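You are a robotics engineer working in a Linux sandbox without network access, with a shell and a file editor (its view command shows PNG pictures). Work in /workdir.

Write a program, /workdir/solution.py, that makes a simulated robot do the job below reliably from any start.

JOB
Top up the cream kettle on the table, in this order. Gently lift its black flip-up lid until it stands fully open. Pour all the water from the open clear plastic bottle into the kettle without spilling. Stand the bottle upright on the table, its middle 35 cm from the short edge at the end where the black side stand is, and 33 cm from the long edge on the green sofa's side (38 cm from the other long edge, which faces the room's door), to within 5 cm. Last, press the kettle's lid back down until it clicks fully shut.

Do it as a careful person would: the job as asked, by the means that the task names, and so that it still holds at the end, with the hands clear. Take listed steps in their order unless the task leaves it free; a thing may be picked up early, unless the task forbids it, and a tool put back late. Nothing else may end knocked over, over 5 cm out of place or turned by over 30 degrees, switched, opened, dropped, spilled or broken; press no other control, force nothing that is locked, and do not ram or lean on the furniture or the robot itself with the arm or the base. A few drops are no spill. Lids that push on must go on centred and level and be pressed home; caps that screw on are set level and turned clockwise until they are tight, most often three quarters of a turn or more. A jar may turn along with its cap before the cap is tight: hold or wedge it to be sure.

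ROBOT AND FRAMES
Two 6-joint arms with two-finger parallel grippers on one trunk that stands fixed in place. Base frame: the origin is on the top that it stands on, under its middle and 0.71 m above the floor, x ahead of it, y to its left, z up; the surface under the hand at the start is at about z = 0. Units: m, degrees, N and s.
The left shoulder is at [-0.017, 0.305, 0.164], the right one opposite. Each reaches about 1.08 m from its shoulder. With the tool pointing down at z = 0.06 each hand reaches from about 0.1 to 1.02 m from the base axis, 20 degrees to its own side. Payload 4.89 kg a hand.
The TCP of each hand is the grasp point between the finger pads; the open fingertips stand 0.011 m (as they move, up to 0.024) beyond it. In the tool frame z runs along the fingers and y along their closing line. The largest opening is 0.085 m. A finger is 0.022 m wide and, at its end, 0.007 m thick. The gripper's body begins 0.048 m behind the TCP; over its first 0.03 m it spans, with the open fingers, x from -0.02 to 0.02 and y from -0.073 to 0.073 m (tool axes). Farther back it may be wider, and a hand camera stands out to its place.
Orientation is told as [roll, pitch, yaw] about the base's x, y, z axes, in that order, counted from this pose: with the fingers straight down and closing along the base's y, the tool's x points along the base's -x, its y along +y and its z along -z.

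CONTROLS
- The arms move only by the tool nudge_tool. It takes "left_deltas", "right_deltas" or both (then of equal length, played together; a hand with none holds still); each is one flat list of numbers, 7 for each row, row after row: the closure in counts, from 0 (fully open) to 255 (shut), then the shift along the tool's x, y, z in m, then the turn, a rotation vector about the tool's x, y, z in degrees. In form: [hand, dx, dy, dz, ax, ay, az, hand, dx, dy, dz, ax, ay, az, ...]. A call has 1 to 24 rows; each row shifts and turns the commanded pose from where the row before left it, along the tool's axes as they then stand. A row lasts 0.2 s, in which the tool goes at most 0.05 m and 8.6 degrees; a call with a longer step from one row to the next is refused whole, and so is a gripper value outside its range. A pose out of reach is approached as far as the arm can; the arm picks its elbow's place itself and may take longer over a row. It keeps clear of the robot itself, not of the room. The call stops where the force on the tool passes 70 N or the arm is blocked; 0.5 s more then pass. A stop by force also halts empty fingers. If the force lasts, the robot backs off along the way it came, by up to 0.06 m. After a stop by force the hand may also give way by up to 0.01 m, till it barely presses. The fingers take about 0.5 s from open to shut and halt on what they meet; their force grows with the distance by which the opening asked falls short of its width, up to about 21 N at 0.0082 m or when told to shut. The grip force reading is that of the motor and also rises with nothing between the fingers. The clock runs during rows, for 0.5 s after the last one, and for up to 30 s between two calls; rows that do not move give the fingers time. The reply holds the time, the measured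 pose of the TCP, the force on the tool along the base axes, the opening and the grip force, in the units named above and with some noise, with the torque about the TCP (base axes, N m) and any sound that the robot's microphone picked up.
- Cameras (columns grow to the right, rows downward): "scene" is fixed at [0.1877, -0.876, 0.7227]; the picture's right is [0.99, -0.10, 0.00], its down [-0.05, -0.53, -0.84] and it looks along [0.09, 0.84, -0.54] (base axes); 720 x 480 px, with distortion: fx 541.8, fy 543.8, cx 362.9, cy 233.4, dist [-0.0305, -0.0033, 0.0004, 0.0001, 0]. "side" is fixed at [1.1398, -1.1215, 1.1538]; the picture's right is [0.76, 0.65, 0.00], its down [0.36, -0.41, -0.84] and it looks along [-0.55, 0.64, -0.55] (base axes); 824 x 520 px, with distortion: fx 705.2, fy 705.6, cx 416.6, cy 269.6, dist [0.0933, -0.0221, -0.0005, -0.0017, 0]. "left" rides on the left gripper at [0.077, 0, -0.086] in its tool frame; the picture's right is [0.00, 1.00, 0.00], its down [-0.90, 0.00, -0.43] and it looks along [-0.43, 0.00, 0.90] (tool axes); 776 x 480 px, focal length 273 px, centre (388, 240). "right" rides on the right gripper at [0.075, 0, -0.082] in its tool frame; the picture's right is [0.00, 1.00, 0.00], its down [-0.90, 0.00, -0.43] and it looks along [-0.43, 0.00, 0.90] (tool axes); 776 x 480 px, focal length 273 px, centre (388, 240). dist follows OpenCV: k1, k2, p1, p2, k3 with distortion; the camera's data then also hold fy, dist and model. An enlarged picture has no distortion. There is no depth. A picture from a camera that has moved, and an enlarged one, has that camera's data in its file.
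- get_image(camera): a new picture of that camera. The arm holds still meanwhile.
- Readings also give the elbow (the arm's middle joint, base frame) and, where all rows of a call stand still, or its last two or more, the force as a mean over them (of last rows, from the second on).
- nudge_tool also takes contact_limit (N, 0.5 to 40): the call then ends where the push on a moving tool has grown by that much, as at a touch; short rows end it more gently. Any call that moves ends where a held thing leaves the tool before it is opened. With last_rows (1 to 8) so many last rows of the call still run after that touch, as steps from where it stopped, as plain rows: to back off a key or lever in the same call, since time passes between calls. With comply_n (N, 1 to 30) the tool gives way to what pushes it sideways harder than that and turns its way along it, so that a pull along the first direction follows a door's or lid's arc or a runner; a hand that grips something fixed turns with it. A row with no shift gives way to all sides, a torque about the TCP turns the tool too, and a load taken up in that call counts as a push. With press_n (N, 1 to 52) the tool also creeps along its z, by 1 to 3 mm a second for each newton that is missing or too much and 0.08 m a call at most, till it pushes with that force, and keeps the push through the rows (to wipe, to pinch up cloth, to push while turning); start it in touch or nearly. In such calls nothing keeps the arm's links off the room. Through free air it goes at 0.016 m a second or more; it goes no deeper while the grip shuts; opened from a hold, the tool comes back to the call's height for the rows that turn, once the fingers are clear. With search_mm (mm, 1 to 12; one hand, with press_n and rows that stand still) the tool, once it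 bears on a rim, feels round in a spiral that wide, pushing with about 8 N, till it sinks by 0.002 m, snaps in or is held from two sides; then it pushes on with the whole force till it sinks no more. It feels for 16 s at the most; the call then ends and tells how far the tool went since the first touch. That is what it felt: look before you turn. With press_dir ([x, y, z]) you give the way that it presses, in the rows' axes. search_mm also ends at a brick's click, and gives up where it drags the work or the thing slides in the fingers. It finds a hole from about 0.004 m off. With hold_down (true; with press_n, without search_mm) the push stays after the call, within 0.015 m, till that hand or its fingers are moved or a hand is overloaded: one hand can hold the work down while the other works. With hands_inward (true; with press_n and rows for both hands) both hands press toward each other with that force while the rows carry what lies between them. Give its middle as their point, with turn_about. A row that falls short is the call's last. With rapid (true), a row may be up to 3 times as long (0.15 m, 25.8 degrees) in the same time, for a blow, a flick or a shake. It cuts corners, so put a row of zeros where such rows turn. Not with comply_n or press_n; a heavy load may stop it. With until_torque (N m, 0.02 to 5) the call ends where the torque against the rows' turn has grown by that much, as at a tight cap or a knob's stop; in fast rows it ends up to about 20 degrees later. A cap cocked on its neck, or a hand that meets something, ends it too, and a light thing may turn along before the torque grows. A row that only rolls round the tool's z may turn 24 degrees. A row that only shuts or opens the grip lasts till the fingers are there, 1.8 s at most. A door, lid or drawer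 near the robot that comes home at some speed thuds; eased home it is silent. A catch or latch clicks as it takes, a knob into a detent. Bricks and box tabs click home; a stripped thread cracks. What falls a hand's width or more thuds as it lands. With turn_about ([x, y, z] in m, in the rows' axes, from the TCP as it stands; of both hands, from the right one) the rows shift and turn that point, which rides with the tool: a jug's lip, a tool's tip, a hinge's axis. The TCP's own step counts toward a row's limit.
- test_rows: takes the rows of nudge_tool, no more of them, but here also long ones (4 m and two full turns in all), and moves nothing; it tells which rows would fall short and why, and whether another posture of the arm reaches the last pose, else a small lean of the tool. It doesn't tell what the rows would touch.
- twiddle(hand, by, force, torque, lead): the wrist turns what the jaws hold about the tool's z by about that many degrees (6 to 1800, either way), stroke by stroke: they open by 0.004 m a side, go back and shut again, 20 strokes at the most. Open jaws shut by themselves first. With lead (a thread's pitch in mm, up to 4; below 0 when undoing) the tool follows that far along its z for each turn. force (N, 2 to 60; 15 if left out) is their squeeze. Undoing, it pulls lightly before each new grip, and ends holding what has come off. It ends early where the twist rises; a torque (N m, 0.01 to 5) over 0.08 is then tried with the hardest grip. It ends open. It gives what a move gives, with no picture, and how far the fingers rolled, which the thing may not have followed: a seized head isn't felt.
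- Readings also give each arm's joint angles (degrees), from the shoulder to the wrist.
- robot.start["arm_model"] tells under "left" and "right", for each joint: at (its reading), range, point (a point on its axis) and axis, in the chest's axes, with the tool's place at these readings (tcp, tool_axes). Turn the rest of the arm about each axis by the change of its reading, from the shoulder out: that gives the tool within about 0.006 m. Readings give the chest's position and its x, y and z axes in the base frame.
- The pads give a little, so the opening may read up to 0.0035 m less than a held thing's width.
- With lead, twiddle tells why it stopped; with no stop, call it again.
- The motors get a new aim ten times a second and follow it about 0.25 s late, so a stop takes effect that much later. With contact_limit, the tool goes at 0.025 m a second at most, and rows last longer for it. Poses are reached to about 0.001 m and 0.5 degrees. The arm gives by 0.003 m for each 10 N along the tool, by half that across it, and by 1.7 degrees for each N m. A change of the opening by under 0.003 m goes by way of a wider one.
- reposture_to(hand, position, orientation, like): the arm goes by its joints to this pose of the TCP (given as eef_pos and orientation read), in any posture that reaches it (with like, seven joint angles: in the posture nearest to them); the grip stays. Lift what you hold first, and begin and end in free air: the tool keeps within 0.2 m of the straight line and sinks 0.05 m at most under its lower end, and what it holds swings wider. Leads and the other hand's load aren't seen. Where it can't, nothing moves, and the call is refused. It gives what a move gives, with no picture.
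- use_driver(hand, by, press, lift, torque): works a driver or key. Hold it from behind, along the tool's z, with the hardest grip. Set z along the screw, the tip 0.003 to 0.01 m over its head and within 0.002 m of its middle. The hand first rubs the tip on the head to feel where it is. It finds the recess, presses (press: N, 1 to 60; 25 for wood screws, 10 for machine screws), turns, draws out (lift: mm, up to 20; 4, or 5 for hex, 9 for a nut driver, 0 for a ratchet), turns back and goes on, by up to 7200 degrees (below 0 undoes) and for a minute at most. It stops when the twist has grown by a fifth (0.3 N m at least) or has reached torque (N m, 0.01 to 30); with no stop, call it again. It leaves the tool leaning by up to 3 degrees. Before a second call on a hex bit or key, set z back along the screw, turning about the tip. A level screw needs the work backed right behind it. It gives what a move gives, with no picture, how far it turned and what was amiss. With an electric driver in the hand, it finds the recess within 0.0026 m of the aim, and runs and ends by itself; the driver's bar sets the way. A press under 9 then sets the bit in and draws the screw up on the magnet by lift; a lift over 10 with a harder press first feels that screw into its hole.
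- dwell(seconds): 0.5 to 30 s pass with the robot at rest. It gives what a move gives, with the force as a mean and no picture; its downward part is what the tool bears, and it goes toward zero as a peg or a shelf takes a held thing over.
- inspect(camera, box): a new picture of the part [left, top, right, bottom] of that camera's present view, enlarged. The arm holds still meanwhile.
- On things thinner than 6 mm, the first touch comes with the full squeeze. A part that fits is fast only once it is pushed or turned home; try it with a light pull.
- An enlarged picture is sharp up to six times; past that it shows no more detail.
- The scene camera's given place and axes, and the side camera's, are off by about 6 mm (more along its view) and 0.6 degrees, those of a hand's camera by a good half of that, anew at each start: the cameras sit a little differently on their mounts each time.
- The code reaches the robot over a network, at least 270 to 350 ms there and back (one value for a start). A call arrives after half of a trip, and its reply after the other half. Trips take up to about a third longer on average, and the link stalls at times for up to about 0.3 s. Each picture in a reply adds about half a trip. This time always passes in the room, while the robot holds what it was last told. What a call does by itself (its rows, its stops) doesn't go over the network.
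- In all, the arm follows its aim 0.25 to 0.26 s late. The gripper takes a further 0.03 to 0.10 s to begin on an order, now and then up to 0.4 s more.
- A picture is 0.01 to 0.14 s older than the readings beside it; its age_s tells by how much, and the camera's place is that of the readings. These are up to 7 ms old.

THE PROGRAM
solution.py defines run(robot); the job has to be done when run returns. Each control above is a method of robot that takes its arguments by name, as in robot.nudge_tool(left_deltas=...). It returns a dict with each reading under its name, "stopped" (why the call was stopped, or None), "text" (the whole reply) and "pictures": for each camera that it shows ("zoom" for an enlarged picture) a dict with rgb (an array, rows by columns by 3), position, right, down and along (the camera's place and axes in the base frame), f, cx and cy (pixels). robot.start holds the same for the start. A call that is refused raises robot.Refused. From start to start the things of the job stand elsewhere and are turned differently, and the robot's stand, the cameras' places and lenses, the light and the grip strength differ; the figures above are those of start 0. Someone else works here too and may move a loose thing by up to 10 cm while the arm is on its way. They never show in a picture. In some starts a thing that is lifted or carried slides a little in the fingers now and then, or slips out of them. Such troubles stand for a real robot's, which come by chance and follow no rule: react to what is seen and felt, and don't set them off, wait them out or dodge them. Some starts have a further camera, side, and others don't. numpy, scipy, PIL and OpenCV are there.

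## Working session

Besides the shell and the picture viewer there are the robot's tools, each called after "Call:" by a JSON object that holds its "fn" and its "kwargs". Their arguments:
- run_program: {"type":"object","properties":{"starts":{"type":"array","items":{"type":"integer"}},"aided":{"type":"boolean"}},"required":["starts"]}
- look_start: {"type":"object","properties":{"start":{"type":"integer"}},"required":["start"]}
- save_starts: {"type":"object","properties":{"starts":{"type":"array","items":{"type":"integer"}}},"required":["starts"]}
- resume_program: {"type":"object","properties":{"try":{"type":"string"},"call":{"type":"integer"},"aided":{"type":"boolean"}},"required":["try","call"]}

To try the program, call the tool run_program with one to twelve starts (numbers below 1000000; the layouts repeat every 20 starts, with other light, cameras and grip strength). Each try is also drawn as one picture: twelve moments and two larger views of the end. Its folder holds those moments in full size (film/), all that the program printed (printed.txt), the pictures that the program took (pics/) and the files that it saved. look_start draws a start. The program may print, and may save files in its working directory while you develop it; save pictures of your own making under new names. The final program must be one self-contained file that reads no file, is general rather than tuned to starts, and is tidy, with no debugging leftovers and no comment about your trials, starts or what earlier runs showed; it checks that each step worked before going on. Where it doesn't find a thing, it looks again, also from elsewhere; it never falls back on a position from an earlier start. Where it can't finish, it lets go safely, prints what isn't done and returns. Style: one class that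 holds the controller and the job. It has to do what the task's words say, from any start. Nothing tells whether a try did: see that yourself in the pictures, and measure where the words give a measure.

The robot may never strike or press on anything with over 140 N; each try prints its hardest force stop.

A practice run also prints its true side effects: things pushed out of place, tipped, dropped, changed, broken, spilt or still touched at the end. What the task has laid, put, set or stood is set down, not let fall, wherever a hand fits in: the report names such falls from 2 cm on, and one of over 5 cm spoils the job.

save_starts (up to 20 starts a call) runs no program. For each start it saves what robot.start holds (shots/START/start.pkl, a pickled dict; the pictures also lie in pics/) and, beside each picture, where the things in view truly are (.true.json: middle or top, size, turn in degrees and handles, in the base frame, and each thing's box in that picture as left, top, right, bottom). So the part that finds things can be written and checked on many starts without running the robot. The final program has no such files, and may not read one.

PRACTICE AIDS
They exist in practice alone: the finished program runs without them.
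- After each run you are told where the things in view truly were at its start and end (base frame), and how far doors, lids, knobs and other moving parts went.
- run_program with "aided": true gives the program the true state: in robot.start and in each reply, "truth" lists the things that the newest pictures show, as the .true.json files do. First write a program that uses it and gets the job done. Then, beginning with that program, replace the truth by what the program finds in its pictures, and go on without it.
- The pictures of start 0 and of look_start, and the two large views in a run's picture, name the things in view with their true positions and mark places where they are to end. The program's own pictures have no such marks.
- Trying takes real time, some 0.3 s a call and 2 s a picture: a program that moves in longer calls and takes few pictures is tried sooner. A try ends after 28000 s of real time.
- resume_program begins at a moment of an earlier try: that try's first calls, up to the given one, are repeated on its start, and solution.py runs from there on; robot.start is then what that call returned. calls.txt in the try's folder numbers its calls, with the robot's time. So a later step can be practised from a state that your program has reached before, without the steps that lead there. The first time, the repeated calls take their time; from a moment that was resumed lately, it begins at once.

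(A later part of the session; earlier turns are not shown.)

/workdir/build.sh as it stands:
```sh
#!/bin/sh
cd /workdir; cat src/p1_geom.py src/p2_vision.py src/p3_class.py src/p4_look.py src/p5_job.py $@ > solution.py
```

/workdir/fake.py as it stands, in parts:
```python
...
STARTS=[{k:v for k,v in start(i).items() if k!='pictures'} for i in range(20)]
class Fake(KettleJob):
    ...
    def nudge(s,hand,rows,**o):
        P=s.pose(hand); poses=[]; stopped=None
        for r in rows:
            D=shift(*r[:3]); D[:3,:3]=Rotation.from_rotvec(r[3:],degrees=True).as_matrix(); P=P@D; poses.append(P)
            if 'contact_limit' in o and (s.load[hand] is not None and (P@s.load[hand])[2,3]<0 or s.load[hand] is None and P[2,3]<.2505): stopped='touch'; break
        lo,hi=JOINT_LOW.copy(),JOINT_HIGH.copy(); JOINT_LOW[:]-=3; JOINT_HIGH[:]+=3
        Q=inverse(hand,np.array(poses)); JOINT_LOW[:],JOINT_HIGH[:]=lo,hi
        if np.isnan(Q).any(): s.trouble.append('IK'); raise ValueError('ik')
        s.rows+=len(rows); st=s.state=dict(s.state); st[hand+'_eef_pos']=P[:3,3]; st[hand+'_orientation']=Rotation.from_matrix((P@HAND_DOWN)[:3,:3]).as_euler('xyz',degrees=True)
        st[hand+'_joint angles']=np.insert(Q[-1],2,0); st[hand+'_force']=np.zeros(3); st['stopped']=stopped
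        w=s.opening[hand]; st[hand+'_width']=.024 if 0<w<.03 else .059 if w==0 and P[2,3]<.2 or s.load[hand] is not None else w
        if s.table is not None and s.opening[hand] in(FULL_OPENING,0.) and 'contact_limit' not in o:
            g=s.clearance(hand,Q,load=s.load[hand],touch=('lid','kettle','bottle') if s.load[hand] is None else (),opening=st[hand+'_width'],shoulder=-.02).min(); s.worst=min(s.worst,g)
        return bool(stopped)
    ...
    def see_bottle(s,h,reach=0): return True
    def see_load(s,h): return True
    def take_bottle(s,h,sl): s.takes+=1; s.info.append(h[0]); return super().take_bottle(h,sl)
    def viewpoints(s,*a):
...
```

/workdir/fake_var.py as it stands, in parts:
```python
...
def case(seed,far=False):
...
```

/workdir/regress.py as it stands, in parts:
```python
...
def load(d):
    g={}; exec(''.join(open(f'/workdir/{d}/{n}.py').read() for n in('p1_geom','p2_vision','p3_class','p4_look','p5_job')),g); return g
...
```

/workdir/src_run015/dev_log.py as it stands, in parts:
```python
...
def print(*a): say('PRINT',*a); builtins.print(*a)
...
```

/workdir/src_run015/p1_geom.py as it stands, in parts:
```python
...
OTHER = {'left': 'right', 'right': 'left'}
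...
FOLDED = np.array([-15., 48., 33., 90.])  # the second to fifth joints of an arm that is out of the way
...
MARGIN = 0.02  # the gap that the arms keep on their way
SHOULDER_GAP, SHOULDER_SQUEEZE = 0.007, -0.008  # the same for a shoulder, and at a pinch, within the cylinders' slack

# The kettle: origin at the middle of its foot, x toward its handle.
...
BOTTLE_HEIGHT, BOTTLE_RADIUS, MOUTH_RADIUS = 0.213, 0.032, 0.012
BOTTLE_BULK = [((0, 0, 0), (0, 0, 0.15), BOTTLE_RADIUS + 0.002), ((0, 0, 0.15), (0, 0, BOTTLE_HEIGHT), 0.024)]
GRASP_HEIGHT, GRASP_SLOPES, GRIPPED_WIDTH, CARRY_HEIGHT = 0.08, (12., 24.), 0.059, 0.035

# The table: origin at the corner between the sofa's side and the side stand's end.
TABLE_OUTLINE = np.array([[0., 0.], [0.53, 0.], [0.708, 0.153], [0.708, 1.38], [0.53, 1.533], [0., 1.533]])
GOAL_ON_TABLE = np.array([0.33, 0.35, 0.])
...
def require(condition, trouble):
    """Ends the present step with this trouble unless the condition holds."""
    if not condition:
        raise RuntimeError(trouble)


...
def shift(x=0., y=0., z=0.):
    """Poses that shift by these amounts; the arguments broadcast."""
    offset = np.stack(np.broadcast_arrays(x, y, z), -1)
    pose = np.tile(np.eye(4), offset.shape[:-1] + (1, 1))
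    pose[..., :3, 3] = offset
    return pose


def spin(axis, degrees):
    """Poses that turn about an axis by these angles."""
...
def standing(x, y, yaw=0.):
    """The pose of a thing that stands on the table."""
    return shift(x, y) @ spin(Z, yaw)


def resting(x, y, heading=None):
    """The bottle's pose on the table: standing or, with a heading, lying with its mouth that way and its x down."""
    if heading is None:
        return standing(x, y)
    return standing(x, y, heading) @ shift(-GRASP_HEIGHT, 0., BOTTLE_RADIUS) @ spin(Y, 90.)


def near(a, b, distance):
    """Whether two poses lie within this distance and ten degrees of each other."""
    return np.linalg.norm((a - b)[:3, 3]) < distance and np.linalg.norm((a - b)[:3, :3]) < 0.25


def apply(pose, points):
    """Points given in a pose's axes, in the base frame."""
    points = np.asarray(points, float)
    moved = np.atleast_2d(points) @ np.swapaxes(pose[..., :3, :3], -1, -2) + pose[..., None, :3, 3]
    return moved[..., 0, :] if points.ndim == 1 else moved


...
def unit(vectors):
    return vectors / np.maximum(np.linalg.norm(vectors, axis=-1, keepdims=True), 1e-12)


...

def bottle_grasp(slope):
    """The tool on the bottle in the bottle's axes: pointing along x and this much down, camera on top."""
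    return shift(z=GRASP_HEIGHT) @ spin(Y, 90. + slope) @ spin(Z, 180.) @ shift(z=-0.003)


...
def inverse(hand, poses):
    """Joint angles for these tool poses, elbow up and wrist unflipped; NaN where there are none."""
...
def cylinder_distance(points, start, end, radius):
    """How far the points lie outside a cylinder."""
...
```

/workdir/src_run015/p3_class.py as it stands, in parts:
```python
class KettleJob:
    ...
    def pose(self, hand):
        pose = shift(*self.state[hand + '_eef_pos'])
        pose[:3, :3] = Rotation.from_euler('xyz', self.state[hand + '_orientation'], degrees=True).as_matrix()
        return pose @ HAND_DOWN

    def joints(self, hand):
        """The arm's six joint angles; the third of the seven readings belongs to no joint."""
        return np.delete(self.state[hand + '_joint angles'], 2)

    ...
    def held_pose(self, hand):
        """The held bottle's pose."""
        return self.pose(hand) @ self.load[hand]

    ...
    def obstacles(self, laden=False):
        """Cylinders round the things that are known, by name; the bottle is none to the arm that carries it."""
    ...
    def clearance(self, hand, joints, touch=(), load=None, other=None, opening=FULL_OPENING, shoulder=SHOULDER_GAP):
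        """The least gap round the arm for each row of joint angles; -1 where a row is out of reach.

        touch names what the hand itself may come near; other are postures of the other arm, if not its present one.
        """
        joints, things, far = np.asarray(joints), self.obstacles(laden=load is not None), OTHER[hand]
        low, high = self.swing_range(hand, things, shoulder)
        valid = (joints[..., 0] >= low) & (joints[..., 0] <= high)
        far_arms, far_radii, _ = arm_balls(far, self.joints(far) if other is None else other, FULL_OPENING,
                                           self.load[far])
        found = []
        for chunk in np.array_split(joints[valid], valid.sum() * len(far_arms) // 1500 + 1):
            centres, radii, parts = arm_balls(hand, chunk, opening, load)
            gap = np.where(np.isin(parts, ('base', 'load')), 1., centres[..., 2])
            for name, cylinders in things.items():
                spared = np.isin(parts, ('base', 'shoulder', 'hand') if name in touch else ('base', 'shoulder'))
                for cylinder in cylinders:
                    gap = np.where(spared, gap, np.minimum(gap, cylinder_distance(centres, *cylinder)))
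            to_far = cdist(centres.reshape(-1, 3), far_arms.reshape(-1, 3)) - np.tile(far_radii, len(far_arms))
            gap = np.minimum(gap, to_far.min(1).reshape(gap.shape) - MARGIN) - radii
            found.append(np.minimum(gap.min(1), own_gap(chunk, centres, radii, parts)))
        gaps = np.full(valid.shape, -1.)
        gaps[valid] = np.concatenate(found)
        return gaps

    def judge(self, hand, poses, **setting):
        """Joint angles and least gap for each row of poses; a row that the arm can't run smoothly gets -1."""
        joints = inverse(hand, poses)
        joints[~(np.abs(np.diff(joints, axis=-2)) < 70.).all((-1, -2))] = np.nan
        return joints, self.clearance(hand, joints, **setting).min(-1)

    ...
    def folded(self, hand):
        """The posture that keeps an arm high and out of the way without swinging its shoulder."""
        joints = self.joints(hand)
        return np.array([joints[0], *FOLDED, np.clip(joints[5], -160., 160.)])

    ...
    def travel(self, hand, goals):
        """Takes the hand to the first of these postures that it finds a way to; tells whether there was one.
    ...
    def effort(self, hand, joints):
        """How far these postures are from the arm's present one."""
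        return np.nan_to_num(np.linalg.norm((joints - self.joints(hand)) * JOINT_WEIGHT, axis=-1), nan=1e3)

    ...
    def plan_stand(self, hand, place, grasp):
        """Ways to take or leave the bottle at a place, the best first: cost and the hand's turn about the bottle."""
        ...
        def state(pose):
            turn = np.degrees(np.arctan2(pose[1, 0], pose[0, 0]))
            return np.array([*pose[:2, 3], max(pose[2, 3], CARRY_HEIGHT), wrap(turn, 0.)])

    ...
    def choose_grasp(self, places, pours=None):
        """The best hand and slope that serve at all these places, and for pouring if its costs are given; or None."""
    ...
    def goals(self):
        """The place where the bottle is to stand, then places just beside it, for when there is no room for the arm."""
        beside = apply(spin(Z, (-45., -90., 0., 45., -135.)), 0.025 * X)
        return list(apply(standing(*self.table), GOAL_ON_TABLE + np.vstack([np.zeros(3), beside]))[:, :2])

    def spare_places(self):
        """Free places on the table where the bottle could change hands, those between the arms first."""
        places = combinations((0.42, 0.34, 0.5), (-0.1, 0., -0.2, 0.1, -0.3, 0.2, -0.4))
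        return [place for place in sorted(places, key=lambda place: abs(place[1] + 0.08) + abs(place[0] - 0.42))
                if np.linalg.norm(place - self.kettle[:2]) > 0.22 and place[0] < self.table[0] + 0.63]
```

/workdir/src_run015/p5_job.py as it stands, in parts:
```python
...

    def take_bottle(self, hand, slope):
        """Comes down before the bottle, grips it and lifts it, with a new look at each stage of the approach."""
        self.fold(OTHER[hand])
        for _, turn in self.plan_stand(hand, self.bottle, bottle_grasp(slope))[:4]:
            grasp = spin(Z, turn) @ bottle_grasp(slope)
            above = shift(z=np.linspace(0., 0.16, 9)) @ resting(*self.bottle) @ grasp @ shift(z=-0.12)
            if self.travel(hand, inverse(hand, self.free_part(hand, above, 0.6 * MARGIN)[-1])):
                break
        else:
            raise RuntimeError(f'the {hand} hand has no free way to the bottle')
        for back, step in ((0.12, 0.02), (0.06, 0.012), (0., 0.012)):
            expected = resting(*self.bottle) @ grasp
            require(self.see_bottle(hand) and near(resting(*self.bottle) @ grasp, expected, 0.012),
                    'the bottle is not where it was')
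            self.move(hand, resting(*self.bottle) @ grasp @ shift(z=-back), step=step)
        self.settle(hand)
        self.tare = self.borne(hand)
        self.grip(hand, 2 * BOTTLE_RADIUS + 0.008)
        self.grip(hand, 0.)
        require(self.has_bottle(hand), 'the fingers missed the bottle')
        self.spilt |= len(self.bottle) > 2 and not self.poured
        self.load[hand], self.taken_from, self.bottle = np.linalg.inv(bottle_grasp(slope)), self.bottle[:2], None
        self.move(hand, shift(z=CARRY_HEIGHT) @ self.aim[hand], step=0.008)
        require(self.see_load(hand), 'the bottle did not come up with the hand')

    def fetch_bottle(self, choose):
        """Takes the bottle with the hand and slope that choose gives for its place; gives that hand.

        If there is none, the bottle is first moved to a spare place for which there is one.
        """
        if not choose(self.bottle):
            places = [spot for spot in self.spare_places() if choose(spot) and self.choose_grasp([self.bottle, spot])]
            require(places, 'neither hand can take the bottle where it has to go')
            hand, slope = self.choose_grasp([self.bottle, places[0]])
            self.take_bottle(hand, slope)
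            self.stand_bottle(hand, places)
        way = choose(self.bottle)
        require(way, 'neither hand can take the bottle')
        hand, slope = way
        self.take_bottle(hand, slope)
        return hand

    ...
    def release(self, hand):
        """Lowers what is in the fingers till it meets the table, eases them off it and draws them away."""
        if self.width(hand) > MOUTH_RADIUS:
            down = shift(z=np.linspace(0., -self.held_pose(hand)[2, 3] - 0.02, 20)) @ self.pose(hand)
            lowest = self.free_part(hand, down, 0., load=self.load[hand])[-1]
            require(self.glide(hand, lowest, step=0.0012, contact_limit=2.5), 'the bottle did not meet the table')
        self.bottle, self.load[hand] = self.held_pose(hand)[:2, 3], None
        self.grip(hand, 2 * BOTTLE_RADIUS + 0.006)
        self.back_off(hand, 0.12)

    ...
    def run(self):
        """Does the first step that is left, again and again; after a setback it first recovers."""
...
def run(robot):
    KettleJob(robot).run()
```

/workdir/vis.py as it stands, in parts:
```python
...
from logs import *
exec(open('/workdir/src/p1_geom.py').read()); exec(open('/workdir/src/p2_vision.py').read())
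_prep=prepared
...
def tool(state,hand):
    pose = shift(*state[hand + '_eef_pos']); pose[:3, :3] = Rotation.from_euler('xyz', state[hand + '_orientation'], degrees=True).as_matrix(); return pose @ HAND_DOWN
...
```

```bash
cd /workdir; grep -h fit_fallen runs/*/trace.txt runs/*/*/trace.txt 2>/dev/null | head -20; ls runs | tail -30; cat > t32.py <<'E'
# coverage of grasp sets on lying bottles
from fake_var import *
import pickle
def sample(seed):
    st,K,B,T=case(seed); j=Fake(STARTS[seed%20],K,B,T); j.table,j.kettle=T,K; j.lid=82; r=np.random.default_rng(seed)
    G=j.goals()[0]; a=K[:2]+unit(G-K[:2]+[.1,0])*.2; P=a+(G-a)*r.uniform(0,1)+[r.uniform(0,.06),0]; ob=j.obstacles()
    for _ in range(200):
        h=r.uniform(0,360); c=P+.1*np.array([np.cos(np.radians(h)),np.sin(np.radians(h))])+r.normal(size=2)*.04; h+=r.normal()*25
        pts=apply(resting(*c,h),np.linspace(0.02,.2,10)[:,None]*Z); loc=c-T[:2]
        g=min([cylinder_distance(pts,*cy).min() for nm in('kettle','mast') for cy in ob[nm][:9]]+[np.linalg.norm(pts[:,:2]-(.06,y),axis=1).min()-.075 for y in(-.42,.42)])
        if g>.025 and .05<loc[0]<.68 and loc[1]>.05: break
    j.bottle=np.array([*c,h%360])
    for hand,q1 in(('left',10.),('right',-10.)):
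        j.state=dict(j.state); j.state[hand+'_joint angles']=np.insert([q1,*FOLDED,0.],2,0)
    return j
if __name__=='__main__':
  res=[]
  for seed in range(200):
    j=sample(seed); d={}
    for hand,slope,roll,hh,ru in product(OTHER,(-36,-24,-12,0,12,24,36),(0,180),(-.035,0,.035),(.12,.06)):
        g=shift(z=hh)@bottle_grasp(slope)@spin(Z,roll); tool=resting(*j.bottle)@g
        _,e=j.judge(hand,(tool@shift(z=[-ru,-.06,0]))[None],touch=('bottle',),other=j.folded(OTHER[hand]))
        d[hand,slope,roll,hh,ru]=e[0]>.01
    res.append((j.bottle,d))
  pickle.dump(res,open('cover.pkl','wb'))
E
time OMP_NUM_THREADS=1 python t32.py; cat > t33.py <<'E'
import pickle,numpy as np
res=pickle.load(open('cover.pkl','rb'))
def cov(sl,ro,hh,ru): return np.mean([any(v and k[1] in sl and k[2] in ro and k[3] in hh and k[4] in ru for k,v in d.items()) for _,d in res])
A=(-36,-24,-12,0,12,24,36)
for a in [((12,24),(0,),(0,),(.12,)),((12,24),(0,),(0,),(.06,)),((12,24,36),(0,),(-.035,0,.035),(.06,)),((12,24,36),(0,180),(-.035,0,.035),(.06,)),((0,),(0,),(0,),(.12,)),((-24,0,24),(0,),(0,),(.12,)),(A,(0,),(0,),(.12,)),(A,(0,180),(0,),(.12,)),(A,(0,),(-.035,0,.035),(.12,)),(A,(0,180),(-.035,0,.035),(.12,)),(A,(0,180),(-.035,0,.035),(.06,))]: print(a,cov(*a))
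for b,d in res:
    if not any(d.values()): print(b.round(2))
E
python t33.py
```

```text
    fit_fallen [  0.2388   0.0106 239.625 ] 0.18
    fit_fallen [  0.3363  -0.0324 335.75  ] 0.29
    fit_fallen [  0.3343  -0.0259 334.625 ] 0.43
    fit_fallen [  0.3343  -0.0257 334.625 ] 0.45
    fit_fallen [  0.3338  -0.0254 334.625 ] 0.51
    fit_fallen [ 0.0512 -0.3094 98.    ] 0.18
    fit_fallen [  0.3017  -0.1968 191.375 ] 0.2
    fit_fallen [  0.1724  -0.4558 160.75  ] 0.17
011_start62
011_start64
011_start65
011_start69
011_start70
012_start71
012_start72
012_start73
012_start74
012_start75
012_start76
012_start77
012_start78
012_start79
012_start80
012_start81
012_start82
013_start1234
013_start20417
013_start333335
013_start83
013_start84
013_start85
013_start86
013_start87
013_start88
013_start89
013_start90
013_start901006
015_start86
Still running in the background as job /tmp/bash_jobs.1000/b6dcd61c142a (pid 6926).
```

```bash
cd /workdir; ls runs/012_start72 runs/012_start72/*| head -60; cat runs/012_start72/printed.txt; grep -n "" runs/012_start72/calls.txt | sed -n 60,100p | cut -c1-160
```

```text
runs/012_start72/calls.txt
runs/012_start72/film.png
runs/012_start72/printed.txt
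runs/012_start72/solution.py

runs/012_start72:
calls.txt
film
film.png
pics
printed.txt
solution.py

runs/012_start72/film:
00_0s.png
01_40s.png
02_64s.png
03_87s.png
04_107s.png
05_134s.png
06_161s.png
07_205s.png
08_245s.png
09_307s.png
10_385s.png
11_447s.png

runs/012_start72/pics:
000_left.json
000_left.png
000_right.json
000_right.png
000_scene.json
000_scene.png
000_side.json
000_side.png
001_left.json
001_left.png
002_right.json
002_right.png
006_left.json
006_left.png
007_right.json
007_right.png
011_left.json
011_left.png
014_left.json
014_left.png
032_left.json
032_left.png
037_right.json
037_right.png
039_right.json
039_right.png
042_right.json
042_right.png
051_right.json
051_right.png
054_left.json
054_left.png
Setback: the bottle has slipped.
Done: the water is in the kettle, the bottle stands at its place and the lid is shut.
60:60 160.4 s nudge_tool
61:61 160.8 s get_image
62:62 162.4 s get_image
63:63 167.3 s nudge_tool
64:64 171.4 s nudge_tool
65:65 173.8 s dwell
66:66 174.1 s get_image
67:67 178.8 s nudge_tool
68:68 181.2 s dwell
69:69 181.5 s get_image
70:70 185.7 s nudge_tool
71:71 188.1 s dwell
72:72 188.4 s get_image
73:73 192.7 s nudge_tool
74:74 194.9 s dwell
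75:75 195.3 s get_image
76:76 200.6 s nudge_tool
77:77 202.9 s dwell
78:78 205.2 s dwell
79:79 205.5 s get_image
80:80 211.7 s nudge_tool
81:81 217.0 s nudge_tool
82:82 219.2 s dwell
83:83 221.5 s nudge_tool
84:84 221.9 s get_image
85:85 225.8 s nudge_tool
86:86 226.1 s get_image
87:87 230.3 s nudge_tool
88:88 230.6 s get_image
89:89 234.6 s nudge_tool
90:90 234.9 s get_image
91:91 236.0 s get_image
92:92 238.3 s nudge_tool
93:93 240.4 s nudge_tool
94:94 242.0 s nudge_tool
95:95 245.3 s nudge_tool
96:96 245.6 s get_image
97:97 247.8 s get_image
98:98 268.0 s nudge_tool
99:99 277.0 s nudge_tool
100:100 277.3 s get_image
```

```bash
cat /tmp/bash_jobs.1000/b6dcd61c142a/stdout | tail -45;  cat /tmp/bash_jobs.1000/b6dcd61c142a/stderr
```

```text
012_start74
012_start75
012_start76
012_start77
012_start78
012_start79
012_start80
012_start81
012_start82
013_start1234
013_start20417
013_start333335
013_start83
013_start84
013_start85
013_start86
013_start87
013_start88
013_start89
013_start90
013_start901006
015_start86
((12, 24), (0,), (0,), (0.12,)) 0.605
((12, 24), (0,), (0,), (0.06,)) 0.625
((12, 24, 36), (0,), (-0.035, 0, 0.035), (0.06,)) 0.69
((12, 24, 36), (0, 180), (-0.035, 0, 0.035), (0.06,)) 0.745
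((0,), (0,), (0,), (0.12,)) 0.605
((-24, 0, 24), (0,), (0,), (0.12,)) 0.78
((-36, -24, -12, 0, 12, 24, 36), (0,), (0,), (0.12,)) 0.845
((-36, -24, -12, 0, 12, 24, 36), (0, 180), (0,), (0.12,)) 0.895
((-36, -24, -12, 0, 12, 24, 36), (0,), (-0.035, 0, 0.035), (0.12,)) 0.9
((-36, -24, -12, 0, 12, 24, 36), (0, 180), (-0.035, 0, 0.035), (0.12,)) 0.94
((-36, -24, -12, 0, 12, 24, 36), (0, 180), (-0.035, 0, 0.035), (0.06,)) 0.94
[  0.22  -0.28 166.67]
[ 3.4000e-01 -4.5000e-01  3.4746e+02]
[ 2.4000e-01 -4.8000e-01  2.5616e+02]
[ 0.32 -0.09 79.23]
[  0.19  -0.37 126.64]
[ 1.2000e-01 -3.1000e-01  1.4963e+02]
[  0.2   -0.35 128.51]
[ 0.21 -0.31 86.54]
[ 0.34 -0.1  78.99]
[  0.33  -0.5  198.7 ]
[  0.16  -0.32 154.18]
[ 2.0000e-01 -4.4000e-01  2.7686e+02]

real	12m55.129s
user	9m29.838s
sys	0m2.549s
```

```bash
cd /workdir; cat > t33.py <<'E'
import pickle,numpy as np
res=pickle.load(open('cover.pkl','rb'))
def cov(S,ro=(0,)): return np.mean([any(v and (k[1],k[3]) in S and k[2] in ro and k[4]==.12 for k,v in d.items()) for _,d in res])
base=[(12,0),(24,0)]
h=.035
for S in [[(0,0),(-12,0),(-24,0)],[(0,0),(-12,0),(-24,0),(24,h),(-24,-h)],[(s,a) for s in(-24,-12,0,12) for a in(-h,0,h)],[(s,a) for s in(-24,-12,0,12,24) for a in(-h,0,h)],[(s,a) for s in(-24,0,12) for a in(-h,h)],[(s,a) for s in(-24,-12,0,12) for a in(-h,h)]]: print(S,cov(base+S),cov(base+S,(0,180)))
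E
python t33.py; cat src/p2_vision.py | sed -n 150,265p
```

```text
[(0, 0), (-12, 0), (-24, 0)] 0.81 0.85
[(0, 0), (-12, 0), (-24, 0), (24, 0.035), (-24, -0.035)] 0.865 0.91
[(-24, -0.035), (-24, 0), (-24, 0.035), (-12, -0.035), (-12, 0), (-12, 0.035), (0, -0.035), (0, 0), (0, 0.035), (12, -0.035), (12, 0), (12, 0.035)] 0.87 0.9
[(-24, -0.035), (-24, 0), (-24, 0.035), (-12, -0.035), (-12, 0), (-12, 0.035), (0, -0.035), (0, 0), (0, 0.035), (12, -0.035), (12, 0), (12, 0.035), (24, -0.035), (24, 0), (24, 0.035)] 0.885 0.925
[(-24, -0.035), (-24, 0.035), (0, -0.035), (0, 0.035), (12, -0.035), (12, 0.035)] 0.86 0.9
[(-24, -0.035), (-24, 0.035), (-12, -0.035), (-12, 0.035), (0, -0.035), (0, 0.035), (12, -0.035), (12, 0.035)] 0.865 0.9
    def total(batch):
        return np.sum([agreement(view, shape, poses[batch], slack, None if lids is None else lids[batch])
                       for view in views for shape, poses in parts], 0)

    found, seen = np.hstack([total(slice(first, first + 2000)) for first in range(0, len(parts[0][1]), 2000)])
    return found / (seen + 0.25 * np.sqrt(len(views)) * sum(shape[:, 9].sum() for shape, _ in parts))


def peaks(states, scores, count, apart):
    """The best-scoring states that lie this far apart."""
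    scores, best = scores.copy(), []
    for _ in range(count):
        best.append(states[np.argmax(scores)])
        scores[np.all(np.abs(states - best[-1]) <= apart, 1)] = -1.
    return best


def climb(score, start, steps, slack):
    """The best state near a start, by steps along each of its values and their pairs, halved twice."""
    state = np.array(start, float)
    moves = combinations(*[(0, -1, 1)] * len(steps))
    moves = moves[np.abs(moves).sum(1) <= 2] * steps
    for size in (1., 0.5, 0.25):
        for _ in range(12):
            best = np.argmax(score(state + size * moves, slack))
            if best == 0:
                break
            state += size * moves[best]
    return state


def best_fit(score, starts, stages):
    """The best state that climbing from these starts leads to, and its score; a stage is a slack and its steps."""
    states = np.array(starts, float)
    for slack, steps in stages:
        states = np.array([climb(score, state, steps, slack) for state in states])
        scores = score(states, slack)
        states = states[np.argsort(-scores)[:4]]
    return states[0], scores.max()


def places_in(region, step):
    """A grid of places over a region, given as its lowest and its highest corner."""
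    return combinations(*(np.arange(low, high + step / 2, step) for low, high in zip(*region)))


def mount_error(view, tool):
    """How far a hand's camera is from its given place, in its own axes, told by where the open fingers show."""
    def score(offsets, slack):
        return np.divide(*agreement(view, FINGERTIPS, tool @ shift(*offsets.T), slack))

    offsets = 0.0015 * combinations(range(-7, 8), range(-6, 7), range(-11, 12))
    offset, quality = best_fit(score, [offsets[np.argmax(score(offsets, 0.001))]], [(0., (0.001, 0.001, 0.001))])
    return -view['axes'] @ tool[:3, :3] @ offset if quality > 0.55 else None


def fit_table(views):
    """The place and turn of the table that the robot stands on, and how well the pictures bear them out."""
    def score(states, slack):
        return match(views, [(TABLE, standing(*states.T))], slack)

    states = combinations(np.arange(-0.4, 0.01, 0.016), np.arange(-1.1, -0.45, 0.016), np.arange(-8., 8.1, 2.))
    starts = peaks(states, score(states, 0.012), 5, (0.04, 0.04, 4.))
    return best_fit(score, starts, [(0.01, (0.01, 0.01, 1.)), (0.003, (0.004, 0.004, 0.4))])


def fit_kettle(views, region, slack, expected):
    """The kettle's place in a region, its turn and its lid's angle, and how well the pictures bear them out."""
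    def score(states, slack):
        poses, angles = standing(*states.T[:3]), np.clip(states[:, 3], 0., LID_OPEN)
        lids = poses @ lid_pose(angles)
        return match(views, [(KETTLE, poses), (LID, lids)], slack, lids) - 0.0005 * np.abs(angles - expected[3])

    places, starts = places_in(region, 0.007), [expected]
    for place in peaks(places, match(views, [(KETTLE_BODY, standing(*places.T))], 0.004), 8, 0.02):
        states = combinations(*place, np.arange(0., 360., 6.), np.linspace(0., LID_OPEN, 5))
        starts += peaks(states, score(states, 0.004), 2, (1., 1., 20., 25.))
    return best_fit(score, starts, [(0.003, (0.004, 0.004, 3., 4.)), (slack, (0.0015, 0.0015, 1.5, 2.))])


def fit_bottle(views, region, slack):
    """Where in a region the bottle stands, and how well the pictures bear that out."""
    def score(places, slack, shape=BOTTLE):
        return match(views, [(shape, standing(*places.T))], slack)

    places = places_in(region, 0.006)
    starts = peaks(places, score(places, 0.003, BOTTLE[::2]), 8, 0.015)
    return best_fit(score, starts, [(0.002, (0.003, 0.003)), (slack, (0.0015, 0.0015))])


def fit_fallen(views, region, slack):
    """Where in a region the bottle lies on its side, its heading, and how well the pictures bear them out."""
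    def score(states, slack, shape=BOTTLE):
        return match(views, [(shape, resting(*states.T))], slack)

    states = np.array([(*place, heading) for place in places_in(region, 0.012) for heading in range(0, 360, 10)])
    starts = peaks(states, score(states, 0.004, BOTTLE[::2]), 12, (0.025, 0.025, 25.))
    return best_fit(score, starts, [(0.003, (0.005, 0.005, 4.)), (slack, (0.002, 0.002, 1.5))])


def fit_load(view, tool, load):
    """The held bottle's pose in the tool's axes, and its score: it can slide and swing between the pads.

    Of two fits that are about as good, the one nearer to its last pose counts.
    """
    def loads(states):
        return shift(states[..., 0], 0., states[..., 1]) @ spin(Y, states[..., 2]) @ load

    def score(states, slack):
        change = np.linalg.norm(states * (3., 3., 0.008), axis=-1)
        return match([view], [(HELD_BOTTLE, tool @ loads(states))], slack) - change

    states = combinations(np.arange(-0.039, 0.04, 0.003), np.arange(-0.021, 0.022, 0.003), np.arange(-12., 13., 2.))
    starts = [np.zeros(3), *peaks(states, score(states, 0.0015), 6, (0.005, 0.005, 4.))]
    state, quality = best_fit(score, starts, [(0.001, (0.002, 0.002, 1.5)), (0.0005, (0.001, 0.001, 1.))])
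    return loads(state), quality
```

```bash
cd /workdir; python - <<'E'
import re
def sub(f,a,b):
    s=open(f).read(); assert s.count(a)==1,(f,a,s.count(a)); open(f,'w').write(s.replace(a,b))
g='src/p1_geom.py'; c='src/p3_class.py'; j='src/p5_job.py'
sub(g,"""SHOULDER_GAP, SHOULDER_SQUEEZE = 0.007, -0.008  # the same for a shoulder, and at a pinch, within the cylinders' slack
""","""SHOULDER_GAP = 0.007  # the gap that a shoulder keeps as it swings
SHOULDER_SQUEEZE = -0.008  # the same where it is hemmed in: the cylinders round the things are that generous
""")
sub(g,"""GRASP_HEIGHT, GRASP_SLOPES, GRIPPED_WIDTH, CARRY_HEIGHT = 0.08, (12., 24.), 0.059, 0.035
""","""GRASP_HEIGHT, GRASP_SLOPES, GRIPPED_WIDTH, CARRY_HEIGHT = 0.08, (12., 24.), 0.059, 0.035
# Further grasps, as slope and height, that only serve to move the bottle while it lies on its side.
LYING_GRASPS = [(0., 0.08), (-12., 0.08), (-24., 0.08), (24., 0.115), (-24., 0.045)]
""")
sub(g,'''    return standing(x, y, heading) @ shift(-GRASP_HEIGHT, 0., BOTTLE_RADIUS) @ spin(Y, 90.)

''','''    return standing(x, y, heading) @ shift(-GRASP_HEIGHT, 0., BOTTLE_RADIUS) @ spin(Y, 90.)


def resting_place(pose):
    """The place, as resting takes it, of a bottle that is let go at this pose."""
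    if pose[2, 2] > 0.5:
        return pose[:2, 3]
    return np.append(apply(pose, GRASP_HEIGHT * Z)[:2], np.degrees(np.arctan2(pose[1, 2], pose[0, 2])))

''')
sub(g,'''def bottle_grasp(slope):
''','''def bottle_grasp(slope, height=GRASP_HEIGHT):
''')
sub(g,"return shift(z=GRASP_HEIGHT) @ spin(Y, 90. + slope)","return shift(z=height) @ spin(Y, 90. + slope)")
sub(c,"""        touch names what the hand itself may come near; other are postures of the other arm, if not its present one.
""","""        touch names what the hand itself may come near; other are postures of the other arm, if not its present one.
        A row also gets -1 if the shoulder can't swing there without coming nearer to a thing than shoulder.
""")
sub(j,"def take_bottle(self, hand, slope):","def take_bottle(self, hand, *hold):")
sub(j,'''grips it and lifts it, with a new look at each stage of the approach."""''','''grips it and lifts it, with a new look at each stage of the approach.

        The hold is the grasp's slope and, if it isn't the usual one, its height.
        """''')
sub(j,"""self.plan_stand(hand, self.bottle, bottle_grasp(slope))[:4]:
            grasp = spin(Z, turn) @ bottle_grasp(slope)""","""self.plan_stand(hand, self.bottle, bottle_grasp(*hold))[:4]:
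            grasp = spin(Z, turn) @ bottle_grasp(*hold)""")
sub(j,"np.linalg.inv(bottle_grasp(slope)), self.bottle[:2], None","np.linalg.inv(bottle_grasp(*hold)), self.bottle[:2], None")
sub(j,"self.bottle, self.load[hand] = self.held_pose(hand)[:2, 3], None","self.bottle, self.load[hand] = resting_place(self.held_pose(hand)), None")
sub(j,'''    def fetch_bottle(self, choose):''','''    def shift_fallen(self):
        """Lays the fallen bottle at a spare place where it can be gripped so as to stand it up."""
        places = [np.append(spot, heading) for spot in self.spare_places()[:6] for heading in range(0, 360, 45)]
        places = [place for place in places if self.choose_grasp([place])]
        for hand, hold in product(OTHER, LYING_GRASPS):
            grasp = bottle_grasp(*hold)
            if self.plan_stand(hand, self.bottle, grasp):
                poses = [shift(z=CARRY_HEIGHT) @ resting(*place) @ grasp for place in places
                         if self.plan_stand(hand, place, grasp)]
                if poses:
                    break
        else:
            raise RuntimeError('neither hand can reach the bottle where it lies')
        try:
            self.take_bottle(hand, *hold)
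            postures = sorted(inverse(hand, np.array(poses)), key=lambda posture: self.effort(hand, posture))
            require(self.travel(hand, postures), 'there is no free way to lay the bottle elsewhere')
        finally:
            if self.load[hand] is not None:
                self.release(hand)
        require(self.see_bottle(hand, 0.05), 'the bottle is not seen where it was laid')

    def fetch_bottle(self, choose):''')
sub(j,'''        if not choose(self.bottle):
            places''','''        if len(self.bottle) > 2 and not self.choose_grasp([self.bottle]):
            self.shift_fallen()
        if not choose(self.bottle):
            places''')
E
sed -i 's/def take_bottle(s,h,sl): s.takes+=1; s.info.append(h\[0\]); return super().take_bottle(h,sl)/def take_bottle(s,h,*sl): s.takes+=1; s.info.append(h[0]+("%d"%sl[0] if len(sl)>1 else "")); return super().take_bottle(h,*sl)/' fake.py
python - <<'E'
s=open('/workdir/fake.py').read()
s=s.replace("s.load[hand] is not None and (P@s.load[hand])[2,3]<0 or","s.load[hand] is not None and (P@s.load[hand])[2,3]<(0 if (P@s.load[hand])[2,2]>.5 else .032) or")
open('/workdir/fake.py','w').write(s)
E
(OMP_NUM_THREADS=1 timeout 560 python fake_drop.py "[4,5,40]" > fake0.txt 2>&1 &  OMP_NUM_THREADS=1 timeout 560 python fake_drop.py "[43,41,6,7]" > fake1.txt 2>&1; wait); cat fake0.txt fake1.txt
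```

```text
4 L4 [ 0.197 -0.02  27.29 ] [  0.216  -0.166 236.13 ] r/ rows 419 gap 17 102s Not done: stand the bottle at its place; 8 ['Setback: neither hand can reach the bottle where it lies.']
5 L5 [  0.227  -0.124 123.337] [  0.274  -0.435 319.26 ] r/ rows 421 gap 21 103s Not done: stand the bottle at its place; 8 ['Setback: neither hand can reach the bottle where it lies.']
40 L0 [  0.17    0.018 -58.471] [  0.224  -0.21  223.681] r/r-12r rows 886 gap 12 67s ok 0 
43 L3 [ 0.183 -0.192 68.572] [  0.303  -0.391 325.963] r/l0r rows 933 gap 6 44s ok 0 
41 L1 [ 0.251 -0.073 42.113] [  0.211  -0.449 243.287] r/ rows 420 gap 21 100s Not done: stand the bottle at its place; 8 ['Setback: neither hand can reach the bottle where it lies.']
6 L6 [ 0.186 -0.162 21.216] [  0.195  -0.428 284.903] r/ rows 476 gap 13 141s Not done: stand the bottle at its place; 8 ['Setback: neither hand can reach the bottle where it lies.']
7 L7 [ 0.176 -0.16  93.883] [  0.315  -0.464 311.63 ] r/ rows 415 gap 16 85s Not done: stand the bottle at its place; 8 ['Setback: neither hand can reach the bottle where it lies.']
```

```bash
cd /workdir; cat > t31.py <<'E'
from fake_drop import *
class D2(Drop):
    def shift_fallen(j):
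        pl=j.bottle; print('K',j.kettle,'B',pl,'q',j.joints('left'),j.joints('right'))
        for hand in OTHER:
          for hold in [(12,),(24,)]+LYING_GRASPS:
           for roll in (0,180):
            g=bottle_grasp(*hold)@spin(Z,roll); tool=resting(*pl)@g
            jo,e=j.judge(hand,(tool@shift(z=[-.12,-.06,0]))[None],touch=('bottle',),other=j.folded(OTHER[hand]))
            _,l=j.judge(hand,(shift(z=[0,.035])@tool)[None],load=np.linalg.inv(g),other=j.folded(OTHER[hand]))
            if e[0]>-.5: print(hand,hold,roll,round(e[0]*1e3),round(l[0]*1e3),jo[0,-1])
        raise KeyboardInterrupt
for seed in eval(sys.argv[1]):
    st,K,B,T=case(seed); st=STARTS[seed%20]; j=D2(st,K,B,T); j.r=np.random.default_rng(seed)
    try: j.run()
    except KeyboardInterrupt: pass
E
(OMP_NUM_THREADS=1 python t31.py "[4,5]" > o0.txt & OMP_NUM_THREADS=1 python t31.py "[6,7]" > o1.txt; wait); cat o0.txt o1.txt
```

```text
Setback: slipped.
K [ 0.197 -0.02  27.29 ] B [  0.216  -0.166 236.13 ] q [ 13.194 -15.     48.     33.     90.     64.915] [ 6.573 29.435 98.249 50.061 75.922  3.055]
left (12,) 0 -39 -39 [ 66.436  31.33   97.169 121.971 100.092 123.143]
left (12,) 180 -39 -39 [ 66.436  31.33   97.169 121.971 100.092 -56.857]
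left (24,) 0 -20 -15 [ 70.009  35.626  89.982 110.897 109.176 128.637]
left (24,) 180 -9 -15 [ 70.009  35.626  89.982 110.897 109.176 -51.363]
left (0.0, 0.08) 0 -47 -47 [ 62.309  28.074 103.866 131.94   90.    118.438]
left (0.0, 0.08) 180 -47 -47 [ 62.309  28.074 103.866 131.94   90.    -61.562]
left (-12.0, 0.08) 0 -44 -44 [ 57.752  26.117 109.999 141.034  79.041 114.354]
left (-12.0, 0.08) 180 -44 -44 [ 57.752  26.117 109.999 141.034  79.041 -65.646]
left (-24.0, 0.08) 0 -53 -46 [ 52.976  25.756 115.415 149.463  67.398 110.766]
left (-24.0, 0.08) 180 -53 -46 [ 52.976  25.756 115.415 149.463  67.398 -69.234]
left (24.0, 0.115) 0 -39 -15 [ 72.367  38.546  84.519 107.574 108.562 131.043]
left (24.0, 0.115) 180 -17 -15 [ 72.367  38.546  84.519 107.574 108.562 -48.957]
left (-24.0, 0.045) 0 -54 -54 [ 49.292  23.623 118.478 148.853  66.915 106.803]
left (-24.0, 0.045) 180 -54 -54 [ 49.292  23.623 118.478 148.853  66.915 -73.197]
right (0.0, 0.08) 0 13 -15 [ 31.679 -10.971 151.876 140.905  90.    -24.451]
right (0.0, 0.08) 180 7 -15 [ 31.679 -10.971 151.876 140.905  90.    155.549]
right (-12.0, 0.08) 0 1 -15 [ 35.482  -4.326 143.502 127.926  94.204 -20.233]
right (-12.0, 0.08) 180 -2 -15 [ 35.482  -4.326 143.502 127.926  94.204 159.767]
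right (-24.0, 0.08) 0 -26 -16 [ 38.133   3.052 135.447 115.549  97.219 -16.529]
right (-24.0, 0.08) 180 -26 -16 [ 38.133   3.052 135.447 115.549  97.219 163.471]
right (-24.0, 0.045) 0 -38 -29 [ 39.646   7.566 130.196 114.642  96.627 -15.127]
right (-24.0, 0.045) 180 -38 -29 [ 39.646   7.566 130.196 114.642  96.627 164.873]
Setback: slipped.
K [  0.227  -0.124 123.337] B [  0.274  -0.435 319.26 ] q [ 59.231 -15.     48.     33.     90.     -0.762] [-11.713  23.059 106.337  51.483  96.823  -1.457]
left (0.0, 0.08) 0 -27 -27 [  67.209   64.789   35.206   99.994   90.    -153.532]
left (0.0, 0.08) 180 -27 -27 [67.209 64.789 35.206 99.994 90.    26.468]
left (-12.0, 0.08) 0 -28 -28 [  68.781   58.419   51.471  120.516   95.609 -152.481]
left (-12.0, 0.08) 180 -28 -28 [ 68.781  58.419  51.471 120.516  95.609  27.519]
left (-24.0, 0.08) 0 -48 -48 [  70.446   55.641   62.371  139.155  101.628 -152.471]
left (-24.0, 0.08) 180 -48 -48 [ 70.446  55.641  62.371 139.155 101.628  27.529]
left (-24.0, 0.045) 0 -58 -58 [  71.751   52.108   69.398  142.393  102.096 -151.226]
left (-24.0, 0.045) 180 -59 -58 [ 71.751  52.108  69.398 142.393 102.096  28.774]
right (12,) 180 13 13 [-42.173 -23.863 155.459 119.599  90.298  -1.402]
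right (24,) 180 13 13 [-41.913 -13.016 148.935 111.923  90.477  -1.072]
right (24.0, 0.115) 180 13 13 [-41.778  -7.059 144.619 113.564  90.422  -0.948]
Setback: slipped.
K [ 0.186 -0.162 21.216] B [  0.195  -0.428 284.903] q [ 37.803 -15.     48.     33.     90.    160.   ] [27.427  3.385 97.264 22.809 99.24  -1.982]
left (0.0, 0.08) 180 -51 -51 [ 71.988  60.097  44.512 104.609  90.     -3.109]
left (-12.0, 0.08) 180 -52 -52 [ 71.789  53.752  61.046 126.778  89.313  -3.235]
left (-24.0, 0.08) 180 -52 -52 [ 71.574  50.843  72.796 147.599  88.568  -3.219]
left (-24.0, 0.045) 180 -50 -50 [ 71.401  46.865  80.77  151.591  88.498  -3.377]
Setback: slipped.
K [ 0.176 -0.16  93.883] B [  0.315  -0.464 311.63 ] q [ 54.887 -15.     48.     33.     90.     54.384] [  8.208  13.381 108.211  56.919 108.043  -8.339]
left (-12.0, 0.08) 0 -1 -1 [  66.52    64.902   38.736  115.056   93.713 -162.221]
left (-12.0, 0.08) 180 -1 -1 [ 66.52   64.902  38.736 115.056  93.713  17.779]
left (-24.0, 0.08) 0 -12 -12 [  67.582   60.279   53.435  136.517   97.692 -162.341]
left (-24.0, 0.08) 180 -12 -12 [ 67.582  60.279  53.435 136.517  97.692  17.659]
left (-24.0, 0.045) 0 -19 -19 [  68.419   55.821   62.427  140.944   98.016 -161.562]
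left (-24.0, 0.045) 180 -19 -19 [ 68.419  55.821  62.427 140.944  98.016  18.438]
```

```bash
cd /workdir; sed -n 1,150p src/p2_vision.py
```

```text
# ---- Matching outlines to pictures

def prepared(picture, doubt):
    """A picture as the matching needs it: the camera's data, their doubt in pixels, and the directions of its edges.

    Its screen tells for each pixel how far the view is free.
    """
    shades = cv2.GaussianBlur(np.sqrt(picture['rgb'].astype(np.float32) + 4.), (0, 0), 0.8)
    across, down = (cv2.Sobel(shades, cv2.CV_32F, *order, scale=1 / 8) for order in ((1, 0), (0, 1)))
    strength = np.sqrt(np.sum(across ** 2 + down ** 2, -1))
    scale = (strength + 1e-6) * (cv2.dilate(strength, np.ones((5, 5))) + 0.12)
    edges = np.dstack([np.sum(across ** 2 - down ** 2, -1), np.sum(2 * across * down, -1)]) / scale[..., None]
    return dict(position=np.array(picture['position'], float),
                axes=np.array([picture[name] for name in ('right', 'down', 'along')], float),
                focal=np.array([picture['f'], picture.get('fy', picture['f'])]),
                centre=np.array([picture['cx'], picture['cy']]) - 0.5, dist=picture.get('dist', (0., 0.)),
                doubt=doubt, edges=edges, blurred={}, screen=np.full(strength.shape, 9., np.float32))


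def project(view, local):
    """The pixels at which points in the camera's axes show."""
    flat = local[..., :2] / np.maximum(local[..., 2:], 1e-3)
    square = np.minimum(np.sum(flat ** 2, -1, keepdims=True), 2.)
    distorted = flat * (1 + square * (view['dist'][0] + square * view['dist'][1]))
    return (distorted * view['focal'] + view['centre']).astype(np.float32)


def hide(view, centres, radii):
    """Notes, for each pixel, how far off the nearest of these balls is: what lies behind it can't be seen."""
    height, width = view['screen'].shape
    pixels = np.stack(np.meshgrid(np.arange(1.5, width, 4.), np.arange(1.5, height, 4.)), -1)
    rays = unit(np.dstack([(pixels - view['centre']) / view['focal'], np.ones(pixels.shape[:2])])).astype(np.float32)
    local = ((centres - view['position']) @ view['axes'].T).astype(np.float32)
    beyond = np.sum(local ** 2, -1) - radii ** 2
    along = rays @ local.T
    nearest = np.where((beyond > 2e-4) & (along > np.sqrt(np.abs(beyond))), along, 9.).min(-1) * rays[..., 2]
    view['screen'] = np.minimum(view['screen'], cv2.resize(nearest, (width, height), interpolation=cv2.INTER_NEAREST))


def strokes(line, radii=0., facing=(0., 0., 0.), weight=1., spacing=0.008):
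    """Rows for the edges along a line of points: the line itself or, with radii, both sides of the body round it.

    A row holds a point, the line's direction, radius, flare, side, weight, and the way it has to face to be seen.
    """
    line = np.asarray(line, float)
    table = np.column_stack([line, np.broadcast_to(radii, len(line)), np.broadcast_to(facing, line.shape)])
    marks = np.concatenate([[0.], np.cumsum(np.linalg.norm(np.diff(line, axis=0), axis=1))])
    count = max(round(marks[-1] / spacing), 1)
    stops = np.linspace(0., marks[-1], 4 * count + 1)
    table = np.column_stack([np.interp(stops, marks, column) for column in table.T])
    middle, change = table[2::4], table[3::4] - table[1::4]
    flare = change[:, 3] / np.linalg.norm(change[:, :3], axis=1)
    sides = (-1, 1) if np.any(radii) else (1,)
    return np.vstack([np.column_stack([middle[:, :3], unit(change[:, :3]), middle[:, 3], flare, np.full(count, side),
                                       np.full(count, weight), middle[:, 4:]]) for side in sides])


def hoop(radius, height, x=0., arc=(0., 360.), lift=None, **options):
    """Strokes along a level circle. With lift, only that part shows whose outside, raised so much, faces the camera."""
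    ways = apply(spin(Z, np.linspace(*arc, 49)), X)
    return strokes((x, 0., height) + radius * ways, facing=0 * ways if lift is None else ways + lift * Z, **options)


def turned(profile, **options):
    """Strokes along both sides of an upright round body with these heights and radii."""
    heights, radii = np.transpose(profile)
    return strokes(heights[:, None] * Z, radii, **options)


# The outlines: the open fingers in the tool's axes, the things in their own.
FINGERTIP = [[(-0.011, 0.0427, -0.02), (-0.011, 0.0427, 0.004)], [(-0.006, 0.0427, 0.011), (0.006, 0.0427, 0.011)],
             [(0.01, 0.044, 0.009), (0.01, 0.049, 0.009)], [(0.011, 0.045, -0.0265), (0.011, 0.049, -0.0265)]]
FINGERTIPS = np.vstack([strokes(np.multiply(line, (1, side, 1)), spacing=0.002)
                        for side in (-1, 1) for line in FINGERTIP])
KETTLE_WALL = [(0.025, 0.0785), (0.08, 0.073), (0.135, 0.0665), (0.185, 0.0615)]
SPOUT = [(-0.041, -0.0435, 0.1965), (-0.0575, -0.025, 0.1965), (-0.082, -0.005, 0.1955),
         (-0.082, 0.005, 0.1955), (-0.0575, 0.025, 0.1965), (-0.041, 0.0435, 0.1965)]
HANDLE = [(0.07, 0., 0.18), (0.104, 0., 0.18), (0.116, 0., 0.172), (0.121, 0., 0.155),
          (0.1275, 0., 0.07), (0.122, 0., 0.057), (0.11, 0., 0.053), (0.085, 0., 0.053)]
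KETTLE_BODY = np.vstack([turned(KETTLE_WALL, spacing=0.016), hoop(0.079, 0.017, lift=0.1, spacing=0.016),
                         hoop(0.0595, RIM_HEIGHT, spacing=0.016)])
KETTLE = np.vstack([turned(KETTLE_WALL), hoop(0.079, 0.017, lift=0.1), hoop(0.0595, RIM_HEIGHT, arc=(-135., 135.)),
                    strokes(SPOUT, weight=1.5), strokes(HANDLE, 0.011)])
LID = np.vstack([hoop(LID_RADIUS, 0.1995, arc=(-135., 135.)),
                 strokes([(-0.043, -0.036, 0.2005), (-0.043, 0.036, 0.2005)], weight=1.5),
                 hoop(0.0115, 0.221, KNOB[0], spacing=0.006)])
BOTTLE_WALL = [(0.008, 0.032), (0.066, 0.0325), (0.112, 0.0325), (0.136, 0.0318), (0.188, 0.0125)]
BOTTLE = np.vstack([turned(BOTTLE_WALL, spacing=0.006), hoop(0.0305, 0.002, lift=0., spacing=0.006),
                    hoop(0.0325, 0.0665, lift=0., spacing=0.005), hoop(0.0325, 0.1113, spacing=0.005),
                    hoop(0.0155, 0.2005, spacing=0.005)])
HELD_BOTTLE = np.vstack([turned([(0.112, 0.032), (0.136, 0.031), (0.188, 0.012)], spacing=0.004),
                         hoop(0.032, 0.1115, spacing=0.004, weight=1.5), hoop(0.032, 0.064, spacing=0.005),
                         hoop(0.0155, 0.2005, spacing=0.005)])
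TABLE = strokes([(x, y, 0.) for x, y in (*TABLE_OUTLINE, TABLE_OUTLINE[0])], spacing=0.03)


def outline(view, shape, poses):
    """Where a shape's edges lie at these poses: points in the camera's axes, their normals, and weights."""
    rotation = (view['axes'] @ poses[:, :3, :3]).transpose(0, 2, 1).astype(np.float32)
    origin = ((poses[:, None, :3, 3] - view['position']) @ view['axes'].T).astype(np.float32)
    shape = shape.astype(np.float32)
    centre, along, facing = shape[:, :3] @ rotation + origin, shape[:, 3:6] @ rotation, shape[:, 10:] @ rotation
    radius, flare, side = shape[:, 6:7], shape[:, 7:8], shape[:, 8:9]
    height = -dot(centre, along)[..., None]
    toward = -centre - height * along
    distance = np.sqrt(dot(toward, toward))[..., None] + 1e-9
    cosine = np.clip((radius + flare * height) / distance, -1., 1.)
    out = (cosine * toward + side * np.sqrt(1 - cosine ** 2) * np.cross(along, toward)) / distance
    seen = (np.abs(cosine[..., 0]) < 0.97) & (dot(facing, centre) <= 0.)
    length = distance[..., 0] / np.sqrt(dot(centre, centre))
    return centre + radius * out, out - flare * along, seen * length * shape[:, 9]


def behind_lid(view, points, lids):
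    """Which of these points, given in the camera's axes, the lid hides at each of its poses."""
    centre = ((apply(lids, HINGE * Z) - view['position']) @ view['axes'].T)[:, None].astype(np.float32)
    normal = (lids[:, :3, 2] @ view['axes'].T)[..., None].astype(np.float32)
    share = (centre @ normal) / (points @ normal + 1e-9)
    return (share[..., 0] < 0.98) & (np.sum((share * points - centre) ** 2, -1) < (LID_RADIUS - 0.003) ** 2)


def blurred_edges(view, pixels):
    """A picture's edges, spread over about so many pixels."""
    level = round(2 * np.log2(max(pixels, view['doubt'])))
    if level not in view['blurred']:
        sigma = 2 ** (level / 2)
        blurred = cv2.GaussianBlur(view['edges'], (0, 0), sigma) * np.hypot(1., sigma / 1.1)
        view['blurred'][level] = blurred / np.maximum(np.linalg.norm(blurred, axis=-1, keepdims=True), 1.)
    return view['blurred'][level]


def agreement(view, shape, poses, slack, lids=None):
    """How much of a shape's outline lies within slack of a picture's edges, and how much is in view, for each pose."""
    points, normals, weights = outline(view, shape, poses)
    if lids is not None:
        weights = weights * ~behind_lid(view, points, lids)
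    pixels, depth = project(view, points), points[..., 2]
    weights = weights * (depth > 0.02) * (cv2.remap(view['screen'], pixels, None, cv2.INTER_NEAREST) > depth)
    spread = slack * view['focal'][0] / max(np.median(depth[:, ::8]), 0.1)
    edges = cv2.remap(blurred_edges(view, spread), pixels, None, cv2.INTER_LINEAR)
    across, down = normals[..., 0], normals[..., 1]
    fit = edges[..., 0] * (across ** 2 - down ** 2) + edges[..., 1] * 2 * across * down
    return np.sum(fit / (across ** 2 + down ** 2 + 1e-9) * weights, 1), np.sum(weights, 1)


def match(views, parts, slack, lids=None):
    """The share of an outline that the pictures bear out, for each row of poses; a part is a shape and its poses."""
    def total(batch):
```

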